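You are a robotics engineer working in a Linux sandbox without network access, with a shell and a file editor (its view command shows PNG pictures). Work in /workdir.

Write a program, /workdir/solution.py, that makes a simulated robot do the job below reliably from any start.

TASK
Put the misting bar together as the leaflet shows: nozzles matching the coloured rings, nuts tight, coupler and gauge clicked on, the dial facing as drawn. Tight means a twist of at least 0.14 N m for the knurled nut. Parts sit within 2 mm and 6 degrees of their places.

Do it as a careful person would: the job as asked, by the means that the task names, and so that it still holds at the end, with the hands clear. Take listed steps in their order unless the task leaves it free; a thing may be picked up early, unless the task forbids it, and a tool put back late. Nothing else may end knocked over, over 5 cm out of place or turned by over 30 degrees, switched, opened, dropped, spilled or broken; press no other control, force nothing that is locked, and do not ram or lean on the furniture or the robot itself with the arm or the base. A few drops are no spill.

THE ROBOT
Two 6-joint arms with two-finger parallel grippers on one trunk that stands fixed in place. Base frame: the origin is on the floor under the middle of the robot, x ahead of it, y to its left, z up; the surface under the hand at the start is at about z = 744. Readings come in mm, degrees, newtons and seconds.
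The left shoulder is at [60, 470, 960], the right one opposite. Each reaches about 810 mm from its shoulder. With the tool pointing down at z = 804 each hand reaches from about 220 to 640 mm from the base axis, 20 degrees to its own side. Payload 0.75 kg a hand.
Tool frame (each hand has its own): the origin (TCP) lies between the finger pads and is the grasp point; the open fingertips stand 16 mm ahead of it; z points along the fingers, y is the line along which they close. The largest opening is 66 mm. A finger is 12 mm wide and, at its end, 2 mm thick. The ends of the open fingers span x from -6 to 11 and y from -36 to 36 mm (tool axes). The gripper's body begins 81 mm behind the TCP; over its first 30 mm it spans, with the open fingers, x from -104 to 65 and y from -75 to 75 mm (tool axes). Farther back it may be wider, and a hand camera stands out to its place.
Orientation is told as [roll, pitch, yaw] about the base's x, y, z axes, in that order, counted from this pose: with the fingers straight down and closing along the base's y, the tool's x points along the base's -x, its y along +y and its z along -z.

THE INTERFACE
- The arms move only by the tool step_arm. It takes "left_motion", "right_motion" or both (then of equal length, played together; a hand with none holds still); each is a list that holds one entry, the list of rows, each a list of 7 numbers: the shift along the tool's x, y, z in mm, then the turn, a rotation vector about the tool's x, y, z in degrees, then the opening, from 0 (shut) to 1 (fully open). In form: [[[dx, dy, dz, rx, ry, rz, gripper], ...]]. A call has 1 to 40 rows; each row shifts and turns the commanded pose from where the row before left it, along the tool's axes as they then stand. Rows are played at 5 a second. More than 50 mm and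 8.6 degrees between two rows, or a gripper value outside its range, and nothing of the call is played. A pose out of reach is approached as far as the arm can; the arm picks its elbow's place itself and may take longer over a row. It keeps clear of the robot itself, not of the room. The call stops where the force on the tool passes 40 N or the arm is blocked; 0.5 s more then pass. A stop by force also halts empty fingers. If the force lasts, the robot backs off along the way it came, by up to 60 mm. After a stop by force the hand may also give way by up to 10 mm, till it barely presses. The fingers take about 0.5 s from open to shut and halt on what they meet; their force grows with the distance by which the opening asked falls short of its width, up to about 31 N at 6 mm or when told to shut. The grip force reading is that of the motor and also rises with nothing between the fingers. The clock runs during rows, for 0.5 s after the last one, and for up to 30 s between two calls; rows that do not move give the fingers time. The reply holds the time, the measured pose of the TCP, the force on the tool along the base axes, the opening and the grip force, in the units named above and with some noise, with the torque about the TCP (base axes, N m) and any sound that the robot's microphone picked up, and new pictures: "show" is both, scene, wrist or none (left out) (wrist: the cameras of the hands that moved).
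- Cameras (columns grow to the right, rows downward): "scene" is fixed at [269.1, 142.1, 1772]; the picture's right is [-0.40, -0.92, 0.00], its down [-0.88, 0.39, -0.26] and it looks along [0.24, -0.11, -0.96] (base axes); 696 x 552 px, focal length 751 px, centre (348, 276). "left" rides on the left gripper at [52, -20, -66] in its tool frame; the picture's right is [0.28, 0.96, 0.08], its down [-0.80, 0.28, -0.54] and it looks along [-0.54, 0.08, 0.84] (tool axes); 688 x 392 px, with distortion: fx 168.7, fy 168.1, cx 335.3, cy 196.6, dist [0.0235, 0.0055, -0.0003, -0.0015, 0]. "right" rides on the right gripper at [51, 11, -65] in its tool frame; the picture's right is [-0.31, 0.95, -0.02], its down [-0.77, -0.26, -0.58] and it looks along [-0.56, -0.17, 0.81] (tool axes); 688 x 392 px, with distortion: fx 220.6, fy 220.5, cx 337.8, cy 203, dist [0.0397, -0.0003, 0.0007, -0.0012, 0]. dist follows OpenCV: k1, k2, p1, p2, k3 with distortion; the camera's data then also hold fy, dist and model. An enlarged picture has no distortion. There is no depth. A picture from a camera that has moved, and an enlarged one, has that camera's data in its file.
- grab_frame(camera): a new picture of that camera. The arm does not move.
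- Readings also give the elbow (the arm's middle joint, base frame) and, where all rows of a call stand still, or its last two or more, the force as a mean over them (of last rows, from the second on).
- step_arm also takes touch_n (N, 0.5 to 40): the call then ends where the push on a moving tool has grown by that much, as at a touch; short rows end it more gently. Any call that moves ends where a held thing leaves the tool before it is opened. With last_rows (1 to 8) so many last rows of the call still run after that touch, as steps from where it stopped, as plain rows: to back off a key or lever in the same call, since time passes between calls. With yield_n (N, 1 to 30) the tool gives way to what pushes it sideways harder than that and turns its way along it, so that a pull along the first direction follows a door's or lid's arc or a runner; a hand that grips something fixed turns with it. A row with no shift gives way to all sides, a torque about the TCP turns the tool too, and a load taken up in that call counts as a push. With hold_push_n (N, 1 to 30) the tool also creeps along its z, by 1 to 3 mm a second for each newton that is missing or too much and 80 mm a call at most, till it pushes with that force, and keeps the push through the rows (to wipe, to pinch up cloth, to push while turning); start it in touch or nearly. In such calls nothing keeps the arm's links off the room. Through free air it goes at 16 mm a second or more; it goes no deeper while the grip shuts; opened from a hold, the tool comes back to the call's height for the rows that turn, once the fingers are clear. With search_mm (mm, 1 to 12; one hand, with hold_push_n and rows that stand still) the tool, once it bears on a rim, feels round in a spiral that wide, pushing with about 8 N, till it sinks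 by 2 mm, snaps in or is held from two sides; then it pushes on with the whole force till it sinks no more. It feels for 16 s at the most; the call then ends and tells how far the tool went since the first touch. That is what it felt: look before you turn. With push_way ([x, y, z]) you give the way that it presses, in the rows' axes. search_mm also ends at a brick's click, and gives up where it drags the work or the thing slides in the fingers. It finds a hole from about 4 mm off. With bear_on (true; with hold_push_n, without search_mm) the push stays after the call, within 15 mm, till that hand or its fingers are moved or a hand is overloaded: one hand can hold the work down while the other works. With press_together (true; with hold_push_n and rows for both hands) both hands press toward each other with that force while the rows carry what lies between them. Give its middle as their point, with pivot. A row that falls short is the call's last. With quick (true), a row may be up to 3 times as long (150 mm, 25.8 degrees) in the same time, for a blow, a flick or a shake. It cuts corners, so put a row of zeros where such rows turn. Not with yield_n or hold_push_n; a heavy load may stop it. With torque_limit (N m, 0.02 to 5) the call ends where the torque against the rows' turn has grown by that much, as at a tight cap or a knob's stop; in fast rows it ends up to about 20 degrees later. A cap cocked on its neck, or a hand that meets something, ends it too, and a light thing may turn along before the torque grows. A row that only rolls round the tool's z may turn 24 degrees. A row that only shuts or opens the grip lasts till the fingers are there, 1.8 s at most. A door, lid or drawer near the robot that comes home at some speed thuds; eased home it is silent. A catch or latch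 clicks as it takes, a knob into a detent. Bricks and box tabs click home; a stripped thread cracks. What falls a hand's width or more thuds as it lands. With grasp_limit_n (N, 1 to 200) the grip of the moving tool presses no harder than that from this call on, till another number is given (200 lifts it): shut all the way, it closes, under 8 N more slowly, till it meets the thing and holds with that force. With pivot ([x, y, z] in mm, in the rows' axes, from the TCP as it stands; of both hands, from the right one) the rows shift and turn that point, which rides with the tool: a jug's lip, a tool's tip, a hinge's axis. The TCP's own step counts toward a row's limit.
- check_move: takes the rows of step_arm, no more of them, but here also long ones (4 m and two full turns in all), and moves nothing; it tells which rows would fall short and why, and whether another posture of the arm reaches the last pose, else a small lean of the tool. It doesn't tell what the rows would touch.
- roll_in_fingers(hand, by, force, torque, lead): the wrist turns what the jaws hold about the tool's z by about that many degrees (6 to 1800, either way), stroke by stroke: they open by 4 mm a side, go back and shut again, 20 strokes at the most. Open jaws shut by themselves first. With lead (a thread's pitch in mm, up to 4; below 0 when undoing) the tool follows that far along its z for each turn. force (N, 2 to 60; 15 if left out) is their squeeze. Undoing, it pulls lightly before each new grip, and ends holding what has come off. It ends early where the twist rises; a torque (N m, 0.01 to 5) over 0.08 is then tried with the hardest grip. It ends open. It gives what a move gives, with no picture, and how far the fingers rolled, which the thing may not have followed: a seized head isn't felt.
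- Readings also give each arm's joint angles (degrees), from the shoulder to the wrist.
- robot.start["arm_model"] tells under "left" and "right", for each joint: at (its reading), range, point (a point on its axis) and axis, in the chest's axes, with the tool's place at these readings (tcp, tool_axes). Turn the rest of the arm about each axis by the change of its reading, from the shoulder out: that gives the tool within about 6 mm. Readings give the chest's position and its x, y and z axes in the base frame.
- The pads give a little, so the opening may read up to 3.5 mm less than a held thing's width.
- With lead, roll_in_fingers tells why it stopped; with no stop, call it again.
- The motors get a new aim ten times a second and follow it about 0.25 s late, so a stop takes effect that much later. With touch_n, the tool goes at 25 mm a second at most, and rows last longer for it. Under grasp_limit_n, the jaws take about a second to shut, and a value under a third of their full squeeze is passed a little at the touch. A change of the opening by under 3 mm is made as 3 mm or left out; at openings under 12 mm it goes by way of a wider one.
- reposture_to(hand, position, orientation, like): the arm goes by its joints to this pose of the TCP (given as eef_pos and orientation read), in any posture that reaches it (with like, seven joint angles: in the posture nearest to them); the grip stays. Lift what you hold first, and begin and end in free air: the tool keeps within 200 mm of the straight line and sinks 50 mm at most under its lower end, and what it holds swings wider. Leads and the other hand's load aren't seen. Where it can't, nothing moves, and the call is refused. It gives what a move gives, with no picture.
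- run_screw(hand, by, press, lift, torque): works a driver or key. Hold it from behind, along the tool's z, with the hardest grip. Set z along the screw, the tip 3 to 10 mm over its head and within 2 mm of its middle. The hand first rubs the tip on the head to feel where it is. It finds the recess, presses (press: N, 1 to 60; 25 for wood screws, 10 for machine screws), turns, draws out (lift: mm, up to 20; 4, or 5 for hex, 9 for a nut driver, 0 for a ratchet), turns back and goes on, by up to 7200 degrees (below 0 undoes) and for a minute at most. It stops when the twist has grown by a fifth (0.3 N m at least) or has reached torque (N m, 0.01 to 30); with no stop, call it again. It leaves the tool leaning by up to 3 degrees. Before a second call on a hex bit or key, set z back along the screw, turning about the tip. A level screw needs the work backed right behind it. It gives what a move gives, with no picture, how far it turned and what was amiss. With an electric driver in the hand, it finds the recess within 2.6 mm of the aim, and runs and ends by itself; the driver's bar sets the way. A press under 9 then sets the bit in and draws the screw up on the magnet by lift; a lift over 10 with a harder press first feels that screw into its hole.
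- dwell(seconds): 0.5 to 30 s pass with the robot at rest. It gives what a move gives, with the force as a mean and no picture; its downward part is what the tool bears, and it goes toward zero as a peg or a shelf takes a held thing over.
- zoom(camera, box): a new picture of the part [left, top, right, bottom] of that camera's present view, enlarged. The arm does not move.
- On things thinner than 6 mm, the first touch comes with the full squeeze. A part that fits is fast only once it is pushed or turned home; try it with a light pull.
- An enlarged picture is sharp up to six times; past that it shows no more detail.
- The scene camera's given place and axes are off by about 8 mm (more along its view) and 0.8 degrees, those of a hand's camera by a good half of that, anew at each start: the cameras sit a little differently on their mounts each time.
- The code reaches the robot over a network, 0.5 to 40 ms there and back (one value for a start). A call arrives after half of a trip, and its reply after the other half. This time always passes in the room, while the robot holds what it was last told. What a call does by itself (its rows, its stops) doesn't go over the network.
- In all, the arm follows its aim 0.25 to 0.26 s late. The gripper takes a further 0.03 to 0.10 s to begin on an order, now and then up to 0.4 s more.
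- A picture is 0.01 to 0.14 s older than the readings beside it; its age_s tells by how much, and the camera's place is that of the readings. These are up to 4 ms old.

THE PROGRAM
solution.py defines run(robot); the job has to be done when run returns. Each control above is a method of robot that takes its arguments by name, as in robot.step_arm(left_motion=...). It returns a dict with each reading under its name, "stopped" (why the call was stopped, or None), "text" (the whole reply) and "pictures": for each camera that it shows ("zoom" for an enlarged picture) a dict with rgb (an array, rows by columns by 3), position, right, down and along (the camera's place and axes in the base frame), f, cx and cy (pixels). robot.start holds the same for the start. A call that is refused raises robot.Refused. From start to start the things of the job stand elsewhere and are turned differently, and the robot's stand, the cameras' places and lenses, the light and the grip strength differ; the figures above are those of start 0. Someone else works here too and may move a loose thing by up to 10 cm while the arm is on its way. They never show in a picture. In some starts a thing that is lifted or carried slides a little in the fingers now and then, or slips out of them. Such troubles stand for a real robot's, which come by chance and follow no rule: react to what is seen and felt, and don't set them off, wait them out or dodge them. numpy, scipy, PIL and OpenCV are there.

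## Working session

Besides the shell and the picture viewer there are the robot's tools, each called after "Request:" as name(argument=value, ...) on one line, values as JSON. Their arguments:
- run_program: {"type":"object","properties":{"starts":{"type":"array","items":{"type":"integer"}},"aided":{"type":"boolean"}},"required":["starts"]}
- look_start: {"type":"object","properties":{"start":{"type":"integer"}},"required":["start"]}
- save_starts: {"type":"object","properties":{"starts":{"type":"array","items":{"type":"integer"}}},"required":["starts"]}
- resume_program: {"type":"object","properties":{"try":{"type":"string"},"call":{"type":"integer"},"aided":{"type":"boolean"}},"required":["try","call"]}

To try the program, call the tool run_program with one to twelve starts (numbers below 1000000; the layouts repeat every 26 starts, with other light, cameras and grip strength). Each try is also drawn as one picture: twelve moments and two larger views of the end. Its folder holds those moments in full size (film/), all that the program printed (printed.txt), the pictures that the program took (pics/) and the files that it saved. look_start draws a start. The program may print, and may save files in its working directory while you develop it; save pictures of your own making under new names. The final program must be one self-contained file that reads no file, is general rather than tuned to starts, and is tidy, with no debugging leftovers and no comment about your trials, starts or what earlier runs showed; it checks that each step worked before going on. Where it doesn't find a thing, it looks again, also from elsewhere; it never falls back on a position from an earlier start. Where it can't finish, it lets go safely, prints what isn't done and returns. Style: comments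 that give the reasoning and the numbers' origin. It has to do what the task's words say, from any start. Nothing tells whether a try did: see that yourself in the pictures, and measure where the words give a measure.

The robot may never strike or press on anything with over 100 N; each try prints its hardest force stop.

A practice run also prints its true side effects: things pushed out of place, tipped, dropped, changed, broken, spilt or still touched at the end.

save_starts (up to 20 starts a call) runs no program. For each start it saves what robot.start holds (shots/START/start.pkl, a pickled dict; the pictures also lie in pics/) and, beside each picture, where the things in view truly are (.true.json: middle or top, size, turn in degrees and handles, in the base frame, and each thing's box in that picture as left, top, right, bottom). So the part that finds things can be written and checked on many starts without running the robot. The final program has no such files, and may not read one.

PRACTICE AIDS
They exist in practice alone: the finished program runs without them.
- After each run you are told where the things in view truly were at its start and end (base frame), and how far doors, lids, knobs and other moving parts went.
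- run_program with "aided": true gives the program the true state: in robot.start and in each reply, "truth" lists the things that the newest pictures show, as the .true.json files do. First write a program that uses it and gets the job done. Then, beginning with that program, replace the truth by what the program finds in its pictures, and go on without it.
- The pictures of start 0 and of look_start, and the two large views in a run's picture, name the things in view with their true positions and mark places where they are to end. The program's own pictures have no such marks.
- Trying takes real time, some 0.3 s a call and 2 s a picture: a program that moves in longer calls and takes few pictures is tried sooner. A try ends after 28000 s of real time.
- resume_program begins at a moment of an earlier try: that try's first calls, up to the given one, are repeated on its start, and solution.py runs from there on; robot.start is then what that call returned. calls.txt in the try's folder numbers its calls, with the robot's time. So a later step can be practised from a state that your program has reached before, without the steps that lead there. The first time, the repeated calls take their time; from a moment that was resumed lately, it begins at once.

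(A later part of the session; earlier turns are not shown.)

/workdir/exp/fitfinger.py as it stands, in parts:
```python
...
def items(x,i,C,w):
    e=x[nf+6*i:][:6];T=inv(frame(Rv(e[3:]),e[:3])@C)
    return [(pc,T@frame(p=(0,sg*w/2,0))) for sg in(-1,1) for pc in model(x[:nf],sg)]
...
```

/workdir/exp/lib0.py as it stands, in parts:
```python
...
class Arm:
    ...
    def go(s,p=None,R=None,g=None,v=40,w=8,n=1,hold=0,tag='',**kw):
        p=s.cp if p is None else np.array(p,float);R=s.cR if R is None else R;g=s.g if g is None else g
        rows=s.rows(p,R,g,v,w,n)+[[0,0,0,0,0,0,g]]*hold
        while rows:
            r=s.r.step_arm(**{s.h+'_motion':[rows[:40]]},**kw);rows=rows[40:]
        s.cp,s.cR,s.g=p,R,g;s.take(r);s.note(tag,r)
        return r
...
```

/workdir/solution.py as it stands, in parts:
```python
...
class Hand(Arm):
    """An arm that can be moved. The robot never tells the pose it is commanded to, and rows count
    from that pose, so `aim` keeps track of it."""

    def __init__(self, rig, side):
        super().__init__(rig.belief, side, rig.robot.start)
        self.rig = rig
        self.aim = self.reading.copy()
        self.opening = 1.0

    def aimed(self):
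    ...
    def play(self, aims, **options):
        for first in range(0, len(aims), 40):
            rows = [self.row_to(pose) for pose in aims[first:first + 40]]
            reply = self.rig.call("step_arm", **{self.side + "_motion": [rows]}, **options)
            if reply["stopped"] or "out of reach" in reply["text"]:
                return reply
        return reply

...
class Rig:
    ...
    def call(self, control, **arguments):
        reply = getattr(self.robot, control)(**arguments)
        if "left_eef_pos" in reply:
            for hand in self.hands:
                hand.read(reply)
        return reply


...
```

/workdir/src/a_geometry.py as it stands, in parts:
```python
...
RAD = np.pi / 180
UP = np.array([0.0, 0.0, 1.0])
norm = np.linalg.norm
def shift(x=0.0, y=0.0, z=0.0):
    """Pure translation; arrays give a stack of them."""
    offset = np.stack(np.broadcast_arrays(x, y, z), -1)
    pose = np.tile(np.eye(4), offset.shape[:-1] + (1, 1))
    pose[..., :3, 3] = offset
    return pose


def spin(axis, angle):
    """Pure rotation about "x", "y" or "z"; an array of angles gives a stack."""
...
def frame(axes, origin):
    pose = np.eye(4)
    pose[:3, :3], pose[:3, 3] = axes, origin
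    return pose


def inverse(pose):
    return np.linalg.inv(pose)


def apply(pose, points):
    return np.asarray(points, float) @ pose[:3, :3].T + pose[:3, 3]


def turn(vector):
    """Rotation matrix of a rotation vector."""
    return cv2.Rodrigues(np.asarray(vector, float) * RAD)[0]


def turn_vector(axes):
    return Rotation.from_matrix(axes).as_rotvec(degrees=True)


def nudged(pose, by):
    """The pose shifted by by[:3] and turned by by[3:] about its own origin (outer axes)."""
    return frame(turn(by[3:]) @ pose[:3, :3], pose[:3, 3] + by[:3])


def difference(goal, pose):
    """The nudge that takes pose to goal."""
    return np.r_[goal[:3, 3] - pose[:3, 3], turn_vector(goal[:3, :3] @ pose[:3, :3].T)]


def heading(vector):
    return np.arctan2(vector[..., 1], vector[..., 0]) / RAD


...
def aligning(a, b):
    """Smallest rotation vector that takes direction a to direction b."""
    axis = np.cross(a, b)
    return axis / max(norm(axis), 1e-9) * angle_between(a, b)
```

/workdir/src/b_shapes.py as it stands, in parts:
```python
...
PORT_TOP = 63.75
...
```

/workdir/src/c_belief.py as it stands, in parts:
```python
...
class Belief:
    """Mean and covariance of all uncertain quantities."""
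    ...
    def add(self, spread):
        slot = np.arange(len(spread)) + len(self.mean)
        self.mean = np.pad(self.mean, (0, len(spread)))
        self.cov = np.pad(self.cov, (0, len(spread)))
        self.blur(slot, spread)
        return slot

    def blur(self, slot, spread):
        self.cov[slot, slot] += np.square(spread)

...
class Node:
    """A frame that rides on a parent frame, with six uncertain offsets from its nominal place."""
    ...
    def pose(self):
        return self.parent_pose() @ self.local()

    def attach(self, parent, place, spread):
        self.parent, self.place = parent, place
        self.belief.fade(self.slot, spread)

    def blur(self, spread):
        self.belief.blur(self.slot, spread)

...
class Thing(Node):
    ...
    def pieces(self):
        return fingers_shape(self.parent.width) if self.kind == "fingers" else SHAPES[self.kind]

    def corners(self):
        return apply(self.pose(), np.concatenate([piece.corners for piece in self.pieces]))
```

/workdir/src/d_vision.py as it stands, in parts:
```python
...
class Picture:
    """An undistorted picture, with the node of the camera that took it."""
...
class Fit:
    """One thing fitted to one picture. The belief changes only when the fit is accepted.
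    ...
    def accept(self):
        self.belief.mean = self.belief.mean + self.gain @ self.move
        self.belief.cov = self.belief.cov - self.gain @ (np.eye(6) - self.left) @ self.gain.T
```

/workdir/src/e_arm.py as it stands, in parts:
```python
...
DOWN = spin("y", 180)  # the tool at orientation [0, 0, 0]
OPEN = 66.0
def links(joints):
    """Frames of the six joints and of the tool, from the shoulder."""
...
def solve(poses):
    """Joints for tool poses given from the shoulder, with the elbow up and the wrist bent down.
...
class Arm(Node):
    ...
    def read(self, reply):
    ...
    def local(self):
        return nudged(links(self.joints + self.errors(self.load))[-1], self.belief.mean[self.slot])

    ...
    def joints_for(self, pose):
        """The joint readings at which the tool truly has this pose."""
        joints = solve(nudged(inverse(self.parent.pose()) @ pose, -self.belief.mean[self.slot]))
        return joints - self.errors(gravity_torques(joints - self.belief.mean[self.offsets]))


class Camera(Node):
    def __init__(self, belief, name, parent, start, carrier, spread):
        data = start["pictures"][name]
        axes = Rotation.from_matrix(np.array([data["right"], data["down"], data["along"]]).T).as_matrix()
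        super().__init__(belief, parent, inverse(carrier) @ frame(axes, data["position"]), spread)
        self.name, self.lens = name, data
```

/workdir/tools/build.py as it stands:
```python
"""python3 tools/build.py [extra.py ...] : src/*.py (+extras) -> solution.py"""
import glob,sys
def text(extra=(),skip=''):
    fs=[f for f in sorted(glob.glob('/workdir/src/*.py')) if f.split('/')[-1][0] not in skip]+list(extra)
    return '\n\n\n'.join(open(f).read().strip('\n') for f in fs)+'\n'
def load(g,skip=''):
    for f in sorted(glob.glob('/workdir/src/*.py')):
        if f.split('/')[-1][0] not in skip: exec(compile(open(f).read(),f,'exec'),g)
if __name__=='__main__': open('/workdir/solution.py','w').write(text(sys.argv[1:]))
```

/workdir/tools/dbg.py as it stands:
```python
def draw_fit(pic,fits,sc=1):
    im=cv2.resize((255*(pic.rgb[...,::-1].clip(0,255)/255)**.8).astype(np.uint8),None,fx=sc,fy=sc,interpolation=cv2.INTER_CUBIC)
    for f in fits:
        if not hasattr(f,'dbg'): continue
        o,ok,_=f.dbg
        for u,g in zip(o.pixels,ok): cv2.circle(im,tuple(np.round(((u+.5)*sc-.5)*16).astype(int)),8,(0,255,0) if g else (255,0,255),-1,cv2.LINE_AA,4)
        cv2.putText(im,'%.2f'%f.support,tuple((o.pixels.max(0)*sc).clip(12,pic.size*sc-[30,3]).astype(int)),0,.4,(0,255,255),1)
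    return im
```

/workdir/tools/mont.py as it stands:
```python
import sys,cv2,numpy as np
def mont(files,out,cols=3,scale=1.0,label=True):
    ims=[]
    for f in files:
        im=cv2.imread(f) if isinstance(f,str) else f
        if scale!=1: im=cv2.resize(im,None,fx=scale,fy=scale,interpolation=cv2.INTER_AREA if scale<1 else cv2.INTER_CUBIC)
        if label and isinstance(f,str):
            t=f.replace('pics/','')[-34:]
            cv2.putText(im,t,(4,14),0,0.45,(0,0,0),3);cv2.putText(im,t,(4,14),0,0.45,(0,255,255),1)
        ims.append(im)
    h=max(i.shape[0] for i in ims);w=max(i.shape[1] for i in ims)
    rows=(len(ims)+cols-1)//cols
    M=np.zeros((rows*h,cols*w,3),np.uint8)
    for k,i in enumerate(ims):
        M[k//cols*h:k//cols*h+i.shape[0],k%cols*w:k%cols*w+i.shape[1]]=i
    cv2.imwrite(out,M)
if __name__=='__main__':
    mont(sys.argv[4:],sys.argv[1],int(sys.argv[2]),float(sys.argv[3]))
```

```bash
cd /workdir
cat > src/f_motion.py <<'E'
class Hand(Arm):
    """An arm that can be moved. The robot never tells the pose it is commanded to, and rows count
    from that pose, so `aim` keeps track of it."""

    def __init__(self, rig, side):
        super().__init__(rig.belief, side, rig.robot.start)
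        self.rig = rig
        self.aim = self.reading.copy()
        self.opening = 1.0

    def aimed(self):
        return solve(inverse(self.base) @ self.aim)

    def row_to(self, pose):
        # The robot rounds rows to 0.1 mm and 0.01 degrees.
        step = inverse(self.aim) @ pose
        move, twist = step[:3, 3].round(1), turn_vector(step[:3, :3]).round(2)
        self.aim = self.aim @ frame(turn(twist), move)
        return [*move.tolist(), *twist.tolist(), self.opening]

    def play(self, aims, **options):
        for first in range(0, len(aims), 40):
            rows = [self.row_to(pose) for pose in aims[first:first + 40]]
            reply = self.rig.call("step_arm", **{self.side + "_motion": [rows]}, **options)
            if reply["stopped"] or "out of reach" in reply["text"]:
                return reply
        return reply

    def glide(self, joints, rows=1, rest=0, **options):
        start = self.aimed()
        rows = max(rows, int(np.abs((joints - start) / (3, 3, 3, 4, 4, 6)).max()) + 1)
        path = list(np.linspace(start, joints, rows + 1)[1:]) + [joints] * rest
        return self.play(self.base @ links(path)[-1], **options)

    def nudge(self, by, pace=8, **options):
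        by = np.pad(np.asarray(by, float), (0, 6 - len(by)))
        rows = int(max(norm(by[:3]) / pace, norm(by[3:]) / 5)) + 1
        return self.play([nudged(self.aim, by * (k + 1) / rows) for k in range(rows)], **options)

    def grip(self, width, **options):
        self.opening = float(np.clip(width / OPEN, 0, 1))
        return self.play([self.aim], **options)

    def correct(self, goal, **options):
        error = difference(goal, self.pose())
        lead = self.aim[:3, 3] - self.reading[:3, 3]
        swing = np.cross(UP, self.reading[:3, 3] - self.base[:3, 3])
        across = swing / norm(swing) * np.sign(error[:3] @ swing)
        by = error * np.repeat([1, norm(error[3:]) > 1], 3)
        if error[:3] @ across > 0.3:
            by[:3] += across * max(0, 0.12 * RAD * norm(swing) - lead @ across)
        if error[2] < -1:
            by[2] -= max(0, lead[2])
        return self.nudge(by, **options)

    def settle(self, goal, across=0.5, height=2.0, tries=8):
        for k in range(tries):
            error = difference(goal, self.pose())
            if norm(error[:2]) < across and abs(error[2]) < height and norm(error[3:]) < 1.5:
                log('settled', k, error)
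                return True
            self.correct(goal)
        log('NOT settled', difference(goal, self.pose()))
        return False


class Rig:
    def __init__(self, robot):
        self.robot, self.belief = robot, Belief()
        self.hands = [Hand(self, side) for side in ("left", "right")]
        self.scene = Camera(self.belief, "scene", None, robot.start, np.eye(4), (8, 8, 10, 0.7, 0.7, 0.7))

    def call(self, control, **arguments):
        reply = getattr(self.robot, control)(**arguments)
        if "left_eef_pos" in reply:
            for hand in self.hands:
                hand.read(reply)
        return reply

    def picture(self, camera, points=None):
        """The camera's whole view, or as much of it as shows the points, enlarged."""
        if points is None:
            return Picture(self.call("grab_frame", camera=camera.name)["pictures"][camera.name], camera)
        lens = camera.lens
        size = np.array(lens["rgb"].shape[1::-1])
        seen = apply(inverse(camera.pose()), points)
        pixels = seen[:, :2] / np.maximum(seen[:, 2:], 1) * lens["f"] + (lens["cx"], lens["cy"])
        low, high = pixels.min(0).clip(0, size), pixels.max(0).clip(0, size)
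        half = size / 2 * np.clip(((high - low + 16) / size).max(), 1 / 6, 1)  # sharp up to six times
        middle = ((low + high) / 2).clip(half, size - half)
        box = np.r_[middle - half, middle + half].round().tolist()
        return Picture(self.call("zoom", camera=camera.name, box=box)["pictures"]["zoom"], camera)
E
cat > exp/x_base.py <<'E'
import pickle,time
np.set_printoptions(precision=1,suppress=True,linewidth=220)
_L=open('log.txt','w');NC=[0];TR={}
def log(*a): print(NC[0],*a,file=_L,flush=True)
_call=Rig.call
def call(self,c,**k):
    r=_call(self,c,**k);NC[0]+=1;self.last=r
    t=r['text'];ex=[l for l in t.split('\n') if not l.startswith(('left','right','chest','time_s'))]
    if c not in('zoom','grab_frame') and (r['stopped'] or ' '.join(ex).strip() not in SEEN): log('  TEXT',c,r['stopped'],' | '.join(ex)[:600]);SEEN.add(' '.join(ex).strip())
    return r
SEEN=set();Rig.call=call
class X:
    def __init__(s,robot,truth):
        s.rig=rig=Rig(robot);b=rig.belief
        s.table=Node(b,None,shift(z=truth[0][3]),(0,0,.3,0,0,0))
        s.things=[Thing(k,s.table,shift(x,y)@spin('z',yaw),(.4,.4,0,0,0,.4)) for k,x,y,z,yaw in truth];s.bar=s.things[0]
    def all(s): return s.things+[h.fingers for h in s.rig.hands]
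    def see(s,cam,things=None,pts=None,tag=''):
        p=s.rig.picture(cam,pts);fs=[];T0=cam.pose()
        for t in things or s.things:
            f=Fit(p,t,s.all(),t.pieces[:2] if t.kind=='fingers' else None);fs.append(f)
            if f.support>.6 and f.length>20:f.accept()
        log('see',tag,difference(cam.pose(),T0),' '.join('%s%.2f/%d'%(f.thing.kind[0],f.support,f.length) for f in fs if f.length>5))
        cv2.imwrite(f'd{NC[0]:03d}_{tag}.png',draw_fit(p,fs));return fs
    def truth(s,pt):
        s.see(s.rig.scene,[s.bar],np.add(pt,[[30,30,30],[-30,-30,-30]]),'scene')
        for t in s.rig.last.get('truth',[]):
            if norm(np.array(t['centre'][:2])-pt[:2])<30 or 'bar' in t['name']: log('   TRUE',{k:v for k,v in t.items() if k not in('box','size')})
    def to(s,h,T,rest=1): h.glide(h.joints_for(T),rest=rest)
    def calib(s,h,poses):
        for w in(40,66):
            h.grip(w);s.see(h.camera,[h.fingers],apply(h.pose(),[(0,-45,16),(0,45,16),(0,0,-20),(10,0,30)]),'fing')
        for T in poses: s.to(h,T);s.see(h.camera,tag='cal')
    def tool(s,h,xy,tilt=0,yaw=0): return spin('z',heading(np.array(xy[:2])-h.base[:2,3])+yaw)@spin('y',-tilt)@DOWN
    def lift(s,h,z): h.nudge([0,0,z],pace=20)
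    def pick(s,h,t,hh,w,G=(3,0,11),tilt=0,yaw=0,goal=None):
        R=s.tool(h,t.pose()[:2,3],tilt,yaw);goal=goal or (lambda:shift(*apply(t.pose(),[0,0,hh]))@R@shift(*np.negative(G)))
        h.opening=w/66;s.to(h,shift(z=120)@goal(),0);s.to(h,shift(z=35)@goal());s.see(h.camera,[t],t.corners(),'pre')
        h.settle(shift(z=20)@goal(),1,5);h.settle(shift(z=4)@goal(),.8,2.5);h.settle(goal(),.8,1.2)
        s.see(h.camera,[t],t.corners(),'at');h.grip(0);h.play([h.aim])
        L=inverse(h.pose())@t.pose();log('grasp',t.kind,h.width,L[:3,3],L[:3,2]*57,s.rig.last[h.side+'_grip_force']);L[1,3]=0
        t.attach(h,L,(1,.5,1,2,2,2));s.lift(h,60);s.see(h.camera,[t],t.corners(),'held');L=t.local();log('held',h.width,L[:3,3],L[:3,2]*57,np.sqrt(np.diag(t.belief.cov))[t.slot]);s.lift(h,80)
    def put(s,h,t,seat,entry,tilt=0,yaw=0,depth=None):
        R=s.tool(h,apply(s.bar.pose(),seat),tilt,yaw)
        def goal(z):
            L=t.local();Q=frame(turn(aligning((R@L)[:3,2],UP)),0)@R
            return shift(*apply(s.bar.pose(),np.add(seat,[0,0,z])))@Q@shift(*-L[:3,3])
        s.to(h,goal(entry+50),0);s.to(h,goal(entry+12));pts=np.r_[t.corners(),apply(s.bar.pose(),np.add(seat,[[-40,0,-45],[40,0,-45],[0,20,-60],[0,-20,-60]]))]
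        s.see(h.camera,[s.bar],tag='port');s.see(h.camera,[s.bar,t],pts,'port');h.settle(goal(entry+5),.5,2.5)
        for z in np.arange(entry+2,-4 if depth is None else depth,-3):
            h.correct(goal(z));log('down',z,difference(h.pose(),goal(0)),h.force,(h.aim-h.reading)[:3,3])
        return goal
E
cat > exp/x1.py <<'E'
def run(robot):
    x=X(robot,[('bar',521,30,747,-91),('strainer',516,334,0,0),('yellow nozzle',297,113,0,0),('nut',574,346,0,0),('strainer',319,237,0,0),('strainer',621,193,0,0),('red nozzle',607,95,0,0),('nut',337,17,0,0),('green nozzle',397,3,0,0)])
    h=x.rig.hands[0];bar=x.bar
    x.calib(h,[shift(380,150,950)@DOWN,shift(450,250,900)@spin('z',-40)@spin('y',15)@DOWN,shift(430,80,900)@spin('z',-70)@spin('y',-20)@DOWN])
    for t,hh,w,z,entry,G in((x.things[1],28,34,PORT_TOP-22,22,(3,0,11)),(x.things[2],10,34,PORT_TOP+8.9,6,(3,0,11)),(x.things[3],8,50,PORT_TOP-1,29,(0,0,11))):
        x.pick(h,t,hh,w,G);goal=x.put(h,t,(-120,0,z),entry,depth=-8 if t.kind=='nut' else None);P=apply(bar.pose(),(-120,0,70))
        x.see(h.camera,[bar,t],np.add(P,[[30,30,30],[-30,-30,-30]]),'in')
        h.grip(h.width+12);x.lift(h,50);t.attach(bar,shift(-120,0,z),(.7,.7,3,1.5,1.5,0));bar.blur((1,1,0,0,0,.5))
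        x.see(h.camera,[bar],tag='after');x.see(h.camera,[bar,t],np.add(P,[[30,30,30],[-30,-30,-30]]),'after');log('seat',t.local()[:3,3],t.local()[:3,2]*57,bar.pose()[:3,3])
        for tt in x.rig.last.get('truth',[]): log('   TRUE',tt)
        if t.kind!='nut': x.lift(h,50)
    x.to(h,shift(*apply(t.pose(),(0,0,40)))@x.tool(h,P))
    h.settle(shift(*apply(t.pose(),(0,0,20)))@x.tool(h,P),.5,1)
    for i in range(6):
        r=x.rig.call('roll_in_fingers',hand='left',by=360,force=15,torque=.2,lead=2.5);log('roll',(inverse(bar.pose())@h.pose())[:3,3],h.width,h.joints,h.torque)
        x.see(h.camera,[bar],tag='roll')
        for tt in x.rig.last.get('truth',[]):
            if norm(np.array(tt['centre'][:2])-P[:2])<30 or 'bar' in tt['name']:log('   TRUE',tt)
E
python3 tools/build.py tools/dbg.py exp/x_base.py exp/x1.py
```

```text
(no output)
```

Request:
run_program(starts=[1], aided=true)

```text
start 1: the program ran to its end; ended at 358 s after 166 calls; force stops 0; side effects: mb nut0 is still touched; picture: runs/018_start1/film.png
truly, at the start (base frame, mm): misting bar middle [521.0, 30.0, 779.0], turned -91.0 degrees; strainer middle [319.0, 237.0, 765.0], turned 176.0 degrees; red nozzle middle [607.0, 95.0, 756.0], turned 19.0 degrees; strainer middle [409.0, -73.0, 765.0], turned 21.0 degrees; yellow nozzle middle [297.0, 113.0, 756.0], turned -135.0 degrees; strainer middle [621.0, 193.0, 765.0], turned -19.0 degrees; green nozzle middle [412.0, -332.0, 756.0], turned 21.0 degrees; strainer middle [589.0, -112.0, 765.0], turned 92.0 degrees; green nozzle middle [397.0, 3.0, 756.0], turned 47.0 degrees; strainer middle [516.0, 334.0, 765.0], turned 86.0 degrees; yellow nozzle middle [374.0, -148.0, 756.0], turned 151.0 degrees; knurled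 nut middle [574.0, 346.0, 757.0], turned 176.0 degrees; knurled nut middle [608.0, -149.0, 757.0], turned 157.0 degrees; knurled nut middle [330.0, -141.0, 757.0], turned 108.0 degrees; knurled nut middle [629.0, -193.0, 757.0], turned 33.0 degrees; knurled nut middle [337.0, 17.0, 757.0], turned -113.0 degrees
truly, at the end (base frame, mm): misting bar middle [516.0, 22.0, 779.0], turned -90.0 degrees; strainer middle [319.0, 237.0, 765.0], turned 176.0 degrees; red nozzle middle [607.0, 95.0, 756.0], turned 19.0 degrees; strainer middle [409.0, -73.0, 765.0], turned 21.0 degrees; yellow nozzle middle [516.0, 142.0, 829.0], turned -111.0 degrees; strainer middle [621.0, 193.0, 765.0], turned -19.0 degrees; green nozzle middle [412.0, -332.0, 756.0], turned 21.0 degrees; strainer middle [589.0, -112.0, 765.0], turned 92.0 degrees; green nozzle middle [397.0, 3.0, 756.0], turned 47.0 degrees; yellow nozzle middle [374.0, -148.0, 756.0], turned 151.0 degrees; knurled nut middle [515.0, 142.0, 819.0], turned 125.0 degrees; knurled nut middle [608.0, -149.0, 757.0], turned 157.0 degrees; knurled nut middle [330.0, -141.0, 757.0], turned 108.0 degrees; knurled nut middle [629.0, -193.0, 757.0], turned 33.0 degrees; knurled nut middle [337.0, 17.0, 757.0], turned -113.0 degrees; hose coupler middle [393.0, -286.0, 760.0], turned -97.0 degrees
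```

```bash
cd /workdir && cat $(ls -d runs/* | tail -1)/log.txt | cut -c1-420 | sed "s/'size.*'yaw'/yaw/; s/, 'box.*//"
```

```text
1   TEXT step_arm None 
2 see fing [-2.4  0.5 -1.8  0.2 -0.3  0.3] f1.00/109
4 see fing [-0.1  0.1  0.1 -0.  -0.  -0.1] f0.97/79
6 see cal [ 3.5  5.4  0.6  2.1  1.  -3.7] b0.96/916 y0.92/51 s0.86/66 s0.79/66 r1.00/69 n0.88/137 g1.00/71
8 see cal [-0.  -0.8  1.1 -0.1 -0.1 -0. ] b0.96/743 s0.99/67 y0.94/88 n1.00/60 s0.99/61 s0.94/70 r1.00/77 n0.92/140
10 see cal [-0.3  0.2 -0.5  0.1  0.1 -0. ] b0.92/1193 s0.86/96 r1.00/74 n0.89/132 g1.00/69
13 see pre [ 0.6 -0.9  0.1 -0.   0.1  0. ] s0.91/63
19 settled 6 [-0.4  0.5  0.3  0.6 -0.1  0.1]
25 settled 6 [-0.6 -0.2 -2.   0.6 -0.2  0.2]
33 NOT settled [ 0.7 -0.5 -0.3  0.6 -0.4  0.2]
34 see at [ 0.2 -0.2  0.3  0.   0.1 -0. ] s0.94/63
36 grasp strainer 16.5 [ 2.2  0.7 40.1] [  0.3  -0.7 -57. ] 33.4
38 see held [ 0.  0.  0.  0.  0. -0.] s0.95/48
38 held 16.5 [ 1.9  0.1 41.6] [  0.7  -0.2 -57. ] [0.3 0.2 0.4 0.3 0.3 1.8]
42 see port [ 0.1 -0.1 -0.5 -0.1 -0.1  0. ] b0.94/1210
43 see port [-0.3  0.  -0.2 -0.  -0.1 -0. ] b0.95/515 s0.97/46
51 NOT settled [ 1.6 -0.1  2.3  0.1 -0.4 -0.1]
52 down 24 [ 0.4  0.9 27.5 -0.3  0.2  0.1] [-8.1  5.4 -0.9] [ 2.   1.5 -0.1]
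53 down 21 [ 0.9 -1.3 27.2 -0.6 -0.2 -0.1] [-2.4  0.7  1.1] [-0.9 -0.  -6.3]
54 down 18 [ 0.9 -0.5 18.  -0.6 -0.3  0. ] [ 1.9 -1.7  3. ] [-0.7  1.9 -6.3]
55 down 15 [ 0.3 -0.2 14.5 -0.6 -0.3  0. ] [ 2.1 -1.9  1.1] [-1.   2.  -5.8]
56 down 12 [-0.   0.  11.4 -0.6 -0.4  0.1] [ 2.2 -1.3  2.1] [-1.   2.  -5.2]
57 down 9 [-0.1  0.   9.5 -0.5 -0.2  0.1] [-2.9  1.7  1.8] [-0.9  1.9 -5.7]
58 down 6 [-0.3  0.2  6.6 -0.6 -0.4  0.1] [ 0.5 -0.5  2. ] [-0.6  1.7 -6.3]
59 down 3 [ 0.1  0.   3.3 -0.6 -0.3  0.1] [-0.8  0.3  1.9] [-0.7  1.6 -6.6]
60 down 0 [ 0.5 -0.3  0.1 -0.7 -0.4  0.1] [ 1.9 -0.3  2. ] [-1.1  1.9 -6.7]
61 down -3 [ 0.8 -0.4 -0.3 -0.7 -0.5  0.1] [ 4.9 -3.  12.3] [-1.9  2.2 -9.4]
62 see in [-0.2 -0.2  0.5 -0.  -0.1  0. ] b0.93/332 s0.41/46
65 see after [-0.  -0.  -0.3  0.  -0.   0. ] b0.96/732
66 see after [-0.  0.  0. -0. -0. -0.] b0.93/327 s0.98/46
66 seat [-119.6    0.5   41.3] [ 0.6  0.7 57. ] [520.9  30.1 747. ]
66    TRUE {'name': 'misting bar', 'centre': [521.0, 30.0, 779.0], yaw: -91.0, 'tilt': 0, 'foot_top_z': [747.0, 811.0]}
66    TRUE {'name': 'strainer', 'centre': [319.0, 237.0, 765.0], yaw: 176.0, 'tilt': 0, 'foot_top_z': [747.0, 784.0]}
66    TRUE {'name': 'red nozzle', 'centre': [607.0, 95.0, 756.0], yaw: 19.0, 'tilt': 0, 'foot_top_z': [747.0, 766.0]}
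66    TRUE {'name': 'strainer', 'centre': [409.0, -73.0, 765.0], yaw: 21.0, 'tilt': 0, 'foot_top_z': [747.0, 784.0]}
66    TRUE {'name': 'yellow nozzle', 'centre': [297.0, 113.0, 756.0], yaw: -135.0, 'tilt': 0, 'foot_top_z': [747.0, 766.0]}
66    TRUE {'name': 'strainer', 'centre': [621.0, 193.0, 765.0], yaw: -19.0, 'tilt': 0, 'foot_top_z': [747.0, 784.0]}
66    TRUE {'name': 'green nozzle', 'centre': [412.0, -332.0, 756.0], yaw: 21.0, 'tilt': 0, 'foot_top_z': [747.0, 766.0]}
66    TRUE {'name': 'strainer', 'centre': [589.0, -112.0, 765.0], yaw: 92.0, 'tilt': 0, 'foot_top_z': [747.0, 784.0]}
66    TRUE {'name': 'green nozzle', 'centre': [397.0, 3.0, 756.0], yaw: 47.0, 'tilt': 0, 'foot_top_z': [747.0, 766.0]}
66    TRUE {'name': 'strainer', 'centre': [524.0, 150.0, 807.0], yaw: 67.0, 'tilt': 0, 'foot_top_z': [789.0, 826.0]}
66    TRUE {'name': 'yellow nozzle', 'centre': [374.0, -148.0, 756.0], yaw: 151.0, 'tilt': 0, 'foot_top_z': [747.0, 766.0]}
66    TRUE {'name': 'knurled nut', 'centre': [574.0, 346.0, 757.0], yaw: 176.0, 'tilt': 0, 'foot_top_z': [747.0, 768.0]}
66    TRUE {'name': 'knurled nut', 'centre': [608.0, -149.0, 757.0], yaw: 157.0, 'tilt': 0, 'foot_top_z': [747.0, 768.0]}
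66    TRUE {'name': 'knurled nut', 'centre': [330.0, -141.0, 757.0], yaw: 108.0, 'tilt': 0, 'foot_top_z': [747.0, 768.0]}
66    TRUE {'name': 'knurled nut', 'centre': [629.0, -193.0, 757.0], yaw: 33.0, 'tilt': 0, 'foot_top_z': [747.0, 768.0]}
66    TRUE {'name': 'knurled nut', 'centre': [337.0, 17.0, 757.0], yaw: -113.0, 'tilt': 0, 'foot_top_z': [747.0, 768.0]}
70 see pre [-0.3  1.4  0.1  0.1  0.1  0. ] y0.77/62
71 settled 1 [ 0.1  0.2 -0.4  0.5  0.3  0.4]
72 settled 1 [-0.2  0.2  0.2  0.5  0.3  0.4]
73 settled 1 [-0.6  0.4  0.2  0.6  0.4  0.3]
74 see at [ 0.5 -0.5  0.2 -0.   0.  -0. ] y0.82/65
76 grasp yellow nozzle 12.3 [ 4.6 -0.4 20.5] [ -0.7  -0.1 -57. ] 32.9
78 see held [ 0.  0.  0. -0.  0. -0.] y0.68/53
78 held 12.3 [ 4.6  0.  20.8] [ -1.5  -0.  -57. ] [0.3 0.1 0.6 0.5 1.1 1.8]
82 see port [ 0.1 -0.  -0.1 -0.  -0.1  0.1] b0.94/1317
83 see port [-0.1 -0.1  0.1  0.  -0.   0. ] b0.93/497 y0.66/56
85 settled 2 [0.2 0.  1.3 0.6 0.1 0.1]
86 down 8 [-0.8  0.3  7.8 -0.5 -0.  -0.1] [ 2.6 -1.3  0.7] [-0.   3.1 -5.3]
87 down 5 [-0.6  0.5  4.7 -0.5  0.  -0.1] [-4.7  2.4  1.2] [ 0.6  2.6 -4.9]
88 down 2 [-0.   0.8  3.3 -0.5 -0.  -0.1] [-2.6  1.8  1.2] [ 0.6  1.8 -6.3]
89 down -1 [ 0.4  0.1 -0.2 -0.5 -0.  -0.1] [-4.3  4.   4.6] [-1.4 -0.8 -7.1]
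90 see in [-0.2 -0.2 -0.  -0.  -0.1  0. ] b0.94/375 y0.78/54
93 see after [-0.   0.  -0.3 -0.  -0.  -0. ] b0.93/920
94 see after [-0.  -0.   0.1  0.  -0.   0. ] b0.94/352 y0.98/62
94 seat [-119.7    0.1   73.2] [-0.5 -1.3 57. ] [520.9  30.2 747. ]
94    TRUE {'name': 'misting bar', 'centre': [521.0, 30.0, 779.0], yaw: -91.0, 'tilt': 0, 'foot_top_z': [747.0, 811.0]}
94    TRUE {'name': 'strainer', 'centre': [319.0, 237.0, 765.0], yaw: 176.0, 'tilt': 0, 'foot_top_z': [747.0, 784.0]}
94    TRUE {'name': 'red nozzle', 'centre': [607.0, 95.0, 756.0], yaw: 19.0, 'tilt': 0, 'foot_top_z': [747.0, 766.0]}
94    TRUE {'name': 'strainer', 'centre': [409.0, -73.0, 765.0], yaw: 21.0, 'tilt': 0, 'foot_top_z': [747.0, 784.0]}
94    TRUE {'name': 'yellow nozzle', 'centre': [524.0, 150.0, 829.0], yaw: -113.0, 'tilt': 0, 'foot_top_z': [820.0, 839.0]}
94    TRUE {'name': 'strainer', 'centre': [621.0, 193.0, 765.0], yaw: -19.0, 'tilt': 0, 'foot_top_z': [747.0, 784.0]}
94    TRUE {'name': 'green nozzle', 'centre': [412.0, -332.0, 756.0], yaw: 21.0, 'tilt': 0, 'foot_top_z': [747.0, 766.0]}
94    TRUE {'name': 'strainer', 'centre': [589.0, -112.0, 765.0], yaw: 92.0, 'tilt': 0, 'foot_top_z': [747.0, 784.0]}
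94    TRUE {'name': 'green nozzle', 'centre': [397.0, 3.0, 756.0], yaw: 47.0, 'tilt': 0, 'foot_top_z': [747.0, 766.0]}
94    TRUE {'name': 'strainer', 'centre': [524.0, 150.0, 807.0], yaw: 67.0, 'tilt': 0, 'foot_top_z': [789.0, 826.0]}
94    TRUE {'name': 'yellow nozzle', 'centre': [374.0, -148.0, 756.0], yaw: 151.0, 'tilt': 0, 'foot_top_z': [747.0, 766.0]}
94    TRUE {'name': 'knurled nut', 'centre': [574.0, 346.0, 757.0], yaw: 176.0, 'tilt': 0, 'foot_top_z': [747.0, 768.0]}
94    TRUE {'name': 'knurled nut', 'centre': [608.0, -149.0, 757.0], yaw: 157.0, 'tilt': 0, 'foot_top_z': [747.0, 768.0]}
94    TRUE {'name': 'knurled nut', 'centre': [330.0, -141.0, 757.0], yaw: 108.0, 'tilt': 0, 'foot_top_z': [747.0, 768.0]}
94    TRUE {'name': 'knurled nut', 'centre': [629.0, -193.0, 757.0], yaw: 33.0, 'tilt': 0, 'foot_top_z': [747.0, 768.0]}
94    TRUE {'name': 'knurled nut', 'centre': [337.0, 17.0, 757.0], yaw: -113.0, 'tilt': 0, 'foot_top_z': [747.0, 768.0]}
98 see pre [0. 0. 0. 0. 0. 0.] n0.46/114
101 settled 3 [ 0.4 -0.8  1.5  0.7 -0.2  0.4]
104 settled 3 [-0.4  0.4  0.7  0.6 -0.5 -0.1]
112 NOT settled [ 3.2  2.6  2.8 -0.1 -0.7 -0.1]
113 see at [0. 0. 0. 0. 0. 0.] n0.59/116
115 grasp nut 30.2 [-1.8  3.1 16.3] [  0.4  -0.  -57. ] 32.8
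117 see held [-0.  0.  0. -0. -0. -0.] n0.85/75
117 held 30.2 [-1.8 -0.  16.3] [  0.5  -0.6 -57. ] [0.3 0.2 0.3 0.9 1.3 1.6]
121 see port [ 0.   0.2 -0.1 -0.  -0.   0. ] b0.93/947
122 see port [-0.1 -0.1 -0.   0.  -0.  -0. ] b0.97/515 n0.69/75
127 settled 5 [-0.1  0.4 -0.4  0.6  0.2  0. ]
128 down 31 [-0.  -1.1 32.8 -0.5 -0.2 -0.1] [-4.8  3.7  0.9] [ 0.9  1.9 -4.9]
129 down 28 [ 1.2 -2.2 30.8 -0.8 -0.5 -0. ] [ 1.9 -1.1  2. ] [-0.3  4.1 -7.8]
130 down 25 [-0.8  1.5 19.7 -0.5 -0.1 -0.1] [ 3.3 -2.8  1.9] [ 0.6  2.6 -2.4]
131 down 22 [-2.   0.2 21.2 -0.4 -0.1 -0. ] [-8.   6.6 -0.4] [ 0.5 -0.5 -1.5]
132 down 19 [-0.1 -1.7 20.3 -0.6 -0.2 -0.1] [-8.9  5.9 -0.4] [ 1.4  2.3 -2.8]
133 down 16 [ 1.3 -1.9 19.2 -0.7 -0.3 -0.1] [-0.8  0.2  1.9] [ 0.   4.2 -6.1]
134 down 13 [-0.7  0.7 10.2 -0.5 -0.1 -0.1] [ 2.7 -2.1  1.8] [ 0.8  3.4 -3.2]
135 down 10 [-0.6  0.8  9.8 -0.6 -0.2 -0.1] [-3.4  2.5  0.4] [ 1.3  2.7 -3. ]
136 down 7 [-1.  -1.5  9.8 -0.7 -0.4 -0.2] [-0.5  0.5  1.2] [-0.   0.8 -5.9]
137 down 4 [-0.8 -1.6  3.9 -0.6 -0.3 -0.2] [-2.8  0.6  1.4] [ 1.1  2.8 -5.9]
138 down 1 [ 1.  -0.9  2.4 -0.7 -0.5  0. ] [-1.   0.   1.5] [-0.   3.6 -7.3]
139 down -2 [ 0.9 -0.8  0.5 -0.8 -0.6 -0.1] [ 3.8 -2.9 13.8] [-0.9  4.3 -9.9]
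140 down -5 [ 0.8 -0.8  0.4 -0.8 -0.6 -0.1] [-8.4  5.  10.4] [ -1.7   5.  -15.2]
141 see in [-0.8  0.4 -0.2  0.1 -0.1  0.1] b0.94/262 n0.80/75
144 see after [-0.   0.  -0.1 -0.  -0.  -0. ] b0.93/467
145 see after [ 0.  -0.1 -0.   0.   0.   0. ] b0.96/197 n0.70/114
145 seat [-119.7    0.3   63. ] [-0.1 -0.6 57. ] [520.9  30.1 747. ]
145    TRUE {'name': 'misting bar', 'centre': [521.0, 29.0, 779.0], yaw: -92.0, 'tilt': 0, 'foot_top_z': [747.0, 811.0]}
145    TRUE {'name': 'strainer', 'centre': [319.0, 237.0, 765.0], yaw: 176.0, 'tilt': 0, 'foot_top_z': [747.0, 784.0]}
145    TRUE {'name': 'red nozzle', 'centre': [607.0, 95.0, 756.0], yaw: 19.0, 'tilt': 0, 'foot_top_z': [747.0, 766.0]}
145    TRUE {'name': 'strainer', 'centre': [409.0, -73.0, 765.0], yaw: 21.0, 'tilt': 0, 'foot_top_z': [747.0, 784.0]}
145    TRUE {'name': 'yellow nozzle', 'centre': [524.0, 150.0, 829.0], yaw: -108.0, 'tilt': 0, 'foot_top_z': [820.0, 839.0]}
145    TRUE {'name': 'strainer', 'centre': [621.0, 193.0, 765.0], yaw: -19.0, 'tilt': 0, 'foot_top_z': [747.0, 784.0]}
145    TRUE {'name': 'green nozzle', 'centre': [412.0, -332.0, 756.0], yaw: 21.0, 'tilt': 0, 'foot_top_z': [747.0, 766.0]}
145    TRUE {'name': 'strainer', 'centre': [589.0, -112.0, 765.0], yaw: 92.0, 'tilt': 0, 'foot_top_z': [747.0, 784.0]}
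145    TRUE {'name': 'green nozzle', 'centre': [397.0, 3.0, 756.0], yaw: 47.0, 'tilt': 0, 'foot_top_z': [747.0, 766.0]}
145    TRUE {'name': 'strainer', 'centre': [524.0, 150.0, 807.0], yaw: 71.0, 'tilt': 0, 'foot_top_z': [789.0, 826.0]}
145    TRUE {'name': 'yellow nozzle', 'centre': [374.0, -148.0, 756.0], yaw: 151.0, 'tilt': 0, 'foot_top_z': [747.0, 766.0]}
145    TRUE {'name': 'knurled nut', 'centre': [525.0, 149.0, 821.0], yaw: 164.0, 'tilt': 0, 'foot_top_z': [811.0, 832.0]}
145    TRUE {'name': 'knurled nut', 'centre': [608.0, -149.0, 757.0], yaw: 157.0, 'tilt': 0, 'foot_top_z': [747.0, 768.0]}
145    TRUE {'name': 'knurled nut', 'centre': [330.0, -141.0, 757.0], yaw: 108.0, 'tilt': 0, 'foot_top_z': [747.0, 768.0]}
145    TRUE {'name': 'knurled nut', 'centre': [629.0, -193.0, 757.0], yaw: 33.0, 'tilt': 0, 'foot_top_z': [747.0, 768.0]}
145    TRUE {'name': 'knurled nut', 'centre': [337.0, 17.0, 757.0], yaw: -113.0, 'tilt': 0, 'foot_top_z': [747.0, 768.0]}
154 NOT settled [ 0.9 -0.6  3.4 -0.   0.2  0.2]
155   TEXT roll_in_fingers None fingers rolled: 306.0 | strokes: 6
155 roll [-114.1    1.1   55.6] 65.8 [-35.2  53.9  52.7  -0.8  72.1 174.1] [0.1 0.1 0.1]
156 see roll [ 0.7  1.5 -0.3  0.2  0.2 -0.2] b0.84/602
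156    TRUE {'name': 'misting bar', 'centre': [521.0, 27.0, 779.0], yaw: -91.0, 'tilt': 0, 'foot_top_z': [747.0, 811.0]}
156    TRUE {'name': 'yellow nozzle', 'centre': [523.0, 147.0, 829.0], yaw: -107.0, 'tilt': 0, 'foot_top_z': [820.0, 839.0]}
156    TRUE {'name': 'strainer', 'centre': [523.0, 148.0, 807.0], yaw: 72.0, 'tilt': 0, 'foot_top_z': [789.0, 826.0]}
156    TRUE {'name': 'knurled nut', 'centre': [523.0, 147.0, 820.0], yaw: -136.0, 'tilt': 0, 'foot_top_z': [809.0, 831.0]}
157   TEXT roll_in_fingers the arm has no room for the strokes fingers rolled: 55.0 | strokes: 4 | stopped: the arm has no room for the strokes
157 roll [-117.2   -2.3   57. ] 26.0 [-35.5  53.4  53.3  -0.5  72.7 174.2] [-0.1  0.2  0.1]
158 see roll [0. 0. 0. 0. 0. 0.] b0.42/617
158    TRUE {'name': 'misting bar', 'centre': [520.0, 24.0, 780.0], yaw: -91.0, 'tilt': 0, 'foot_top_z': [746.0, 813.0]}
158    TRUE {'name': 'yellow nozzle', 'centre': [523.0, 144.0, 831.0], yaw: -107.0, 'tilt': 0, 'foot_top_z': [821.0, 840.0]}
158    TRUE {'name': 'strainer', 'centre': [523.0, 144.0, 809.0], yaw: 73.0, 'tilt': 0, 'foot_top_z': [790.0, 827.0]}
158    TRUE {'name': 'knurled nut', 'centre': [522.0, 144.0, 821.0], yaw: 174.0, 'tilt': 0, 'foot_top_z': [810.0, 832.0]}
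159   TEXT roll_in_fingers the arm has no room for the strokes fingers rolled: 54.0 | strokes: 4 | stopped: the arm has no room for the strokes
159 roll [-118.8   -6.4   55.2] 26.0 [-35.5  52.2  56.   -0.7  71.  174.1] [0.1 0.1 0.1]
160 see roll [0. 0. 0. 0. 0. 0.] b0.25/620
160    TRUE {'name': 'misting bar', 'centre': [519.0, 25.0, 779.0], yaw: -91.0, 'tilt': 0, 'foot_top_z': [747.0, 811.0]}
160    TRUE {'name': 'yellow nozzle', 'centre': [520.0, 145.0, 829.0], yaw: -111.0, 'tilt': 0, 'foot_top_z': [820.0, 839.0]}
160    TRUE {'name': 'strainer', 'centre': [521.0, 144.0, 807.0], yaw: 72.0, 'tilt': 0, 'foot_top_z': [789.0, 826.0]}
160    TRUE {'name': 'knurled nut', 'centre': [520.0, 145.0, 819.0], yaw: 124.0, 'tilt': 0, 'foot_top_z': [808.0, 830.0]}
161   TEXT roll_in_fingers the arm has no room for the strokes fingers rolled: 3.0 | strokes: 3 | stopped: the arm has no room for the strokes
161 roll [-118.1   -8.    55.2] 26.3 [-36.   52.2  56.1   0.4  71.1 174.1] [-0.2 -0.   0.1]
162 see roll [0. 0. 0. 0. 0. 0.] b0.04/627
162    TRUE {'name': 'misting bar', 'centre': [518.0, 24.0, 779.0], yaw: -90.0, 'tilt': 0, 'foot_top_z': [747.0, 811.0]}
162    TRUE {'name': 'yellow nozzle', 'centre': [519.0, 143.0, 829.0], yaw: -111.0, 'tilt': 0, 'foot_top_z': [820.0, 839.0]}
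162    TRUE {'name': 'strainer', 'centre': [520.0, 143.0, 807.0], yaw: 72.0, 'tilt': 0, 'foot_top_z': [789.0, 826.0]}
162    TRUE {'name': 'knurled nut', 'centre': [519.0, 143.0, 819.0], yaw: 124.0, 'tilt': 0, 'foot_top_z': [809.0, 830.0]}
163   TEXT roll_in_fingers the arm has no room for the strokes fingers rolled: 3.0 | strokes: 3 | stopped: the arm has no room for the strokes
163 roll [-117.9   -8.8   55.8] 26.3 [-36.4  52.1  56.3   1.5  71.2 174.1] [0.1 0.1 0.1]
164 see roll [0. 0. 0. 0. 0. 0.] b0.02/630
164    TRUE {'name': 'misting bar', 'centre': [518.0, 23.0, 779.0], yaw: -90.0, 'tilt': 0, 'foot_top_z': [747.0, 811.0]}
164    TRUE {'name': 'yellow nozzle', 'centre': [519.0, 143.0, 829.0], yaw: -110.0, 'tilt': 0, 'foot_top_z': [820.0, 839.0]}
164    TRUE {'name': 'strainer', 'centre': [519.0, 143.0, 807.0], yaw: 72.0, 'tilt': 0, 'foot_top_z': [789.0, 826.0]}
164    TRUE {'name': 'knurled nut', 'centre': [518.0, 143.0, 819.0], yaw: 125.0, 'tilt': 0, 'foot_top_z': [808.0, 830.0]}
165   TEXT roll_in_fingers the arm has no room for the strokes fingers rolled: 3.0 | strokes: 3 | stopped: the arm has no room for the strokes
165 roll [-117.8  -12.3   57.7] 26.6 [-37.1  52.1  55.9   2.8  72.5 174.1] [-0.1  0.1  0.1]
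166 see roll [0. 0. 0. 0. 0. 0.] b0.00/605
166    TRUE {'name': 'misting bar', 'centre': [516.0, 22.0, 779.0], yaw: -90.0, 'tilt': 0, 'foot_top_z': [747.0, 811.0]}
166    TRUE {'name': 'yellow nozzle', 'centre': [516.0, 142.0, 829.0], yaw: -111.0, 'tilt': 0, 'foot_top_z': [820.0, 839.0]}
166    TRUE {'name': 'strainer', 'centre': [516.0, 142.0, 807.0], yaw: 73.0, 'tilt': 0, 'foot_top_z': [789.0, 826.0]}
166    TRUE {'name': 'knurled nut', 'centre': [515.0, 142.0, 819.0], yaw: 125.0, 'tilt': 0, 'foot_top_z': [808.0, 830.0]}
```

```bash
cd /workdir
rm -f v/a.png; R=runs/018_start1; python3 tools/mont.py v/a.png 3 .75 $R/d034* $R/d038* $R/d043* $R/d066* $R/d074* $R/d078* $R/d083* $R/d098* $R/d117* $R/d122* $R/d145* $R/d156*
```

```text
(no output)
```

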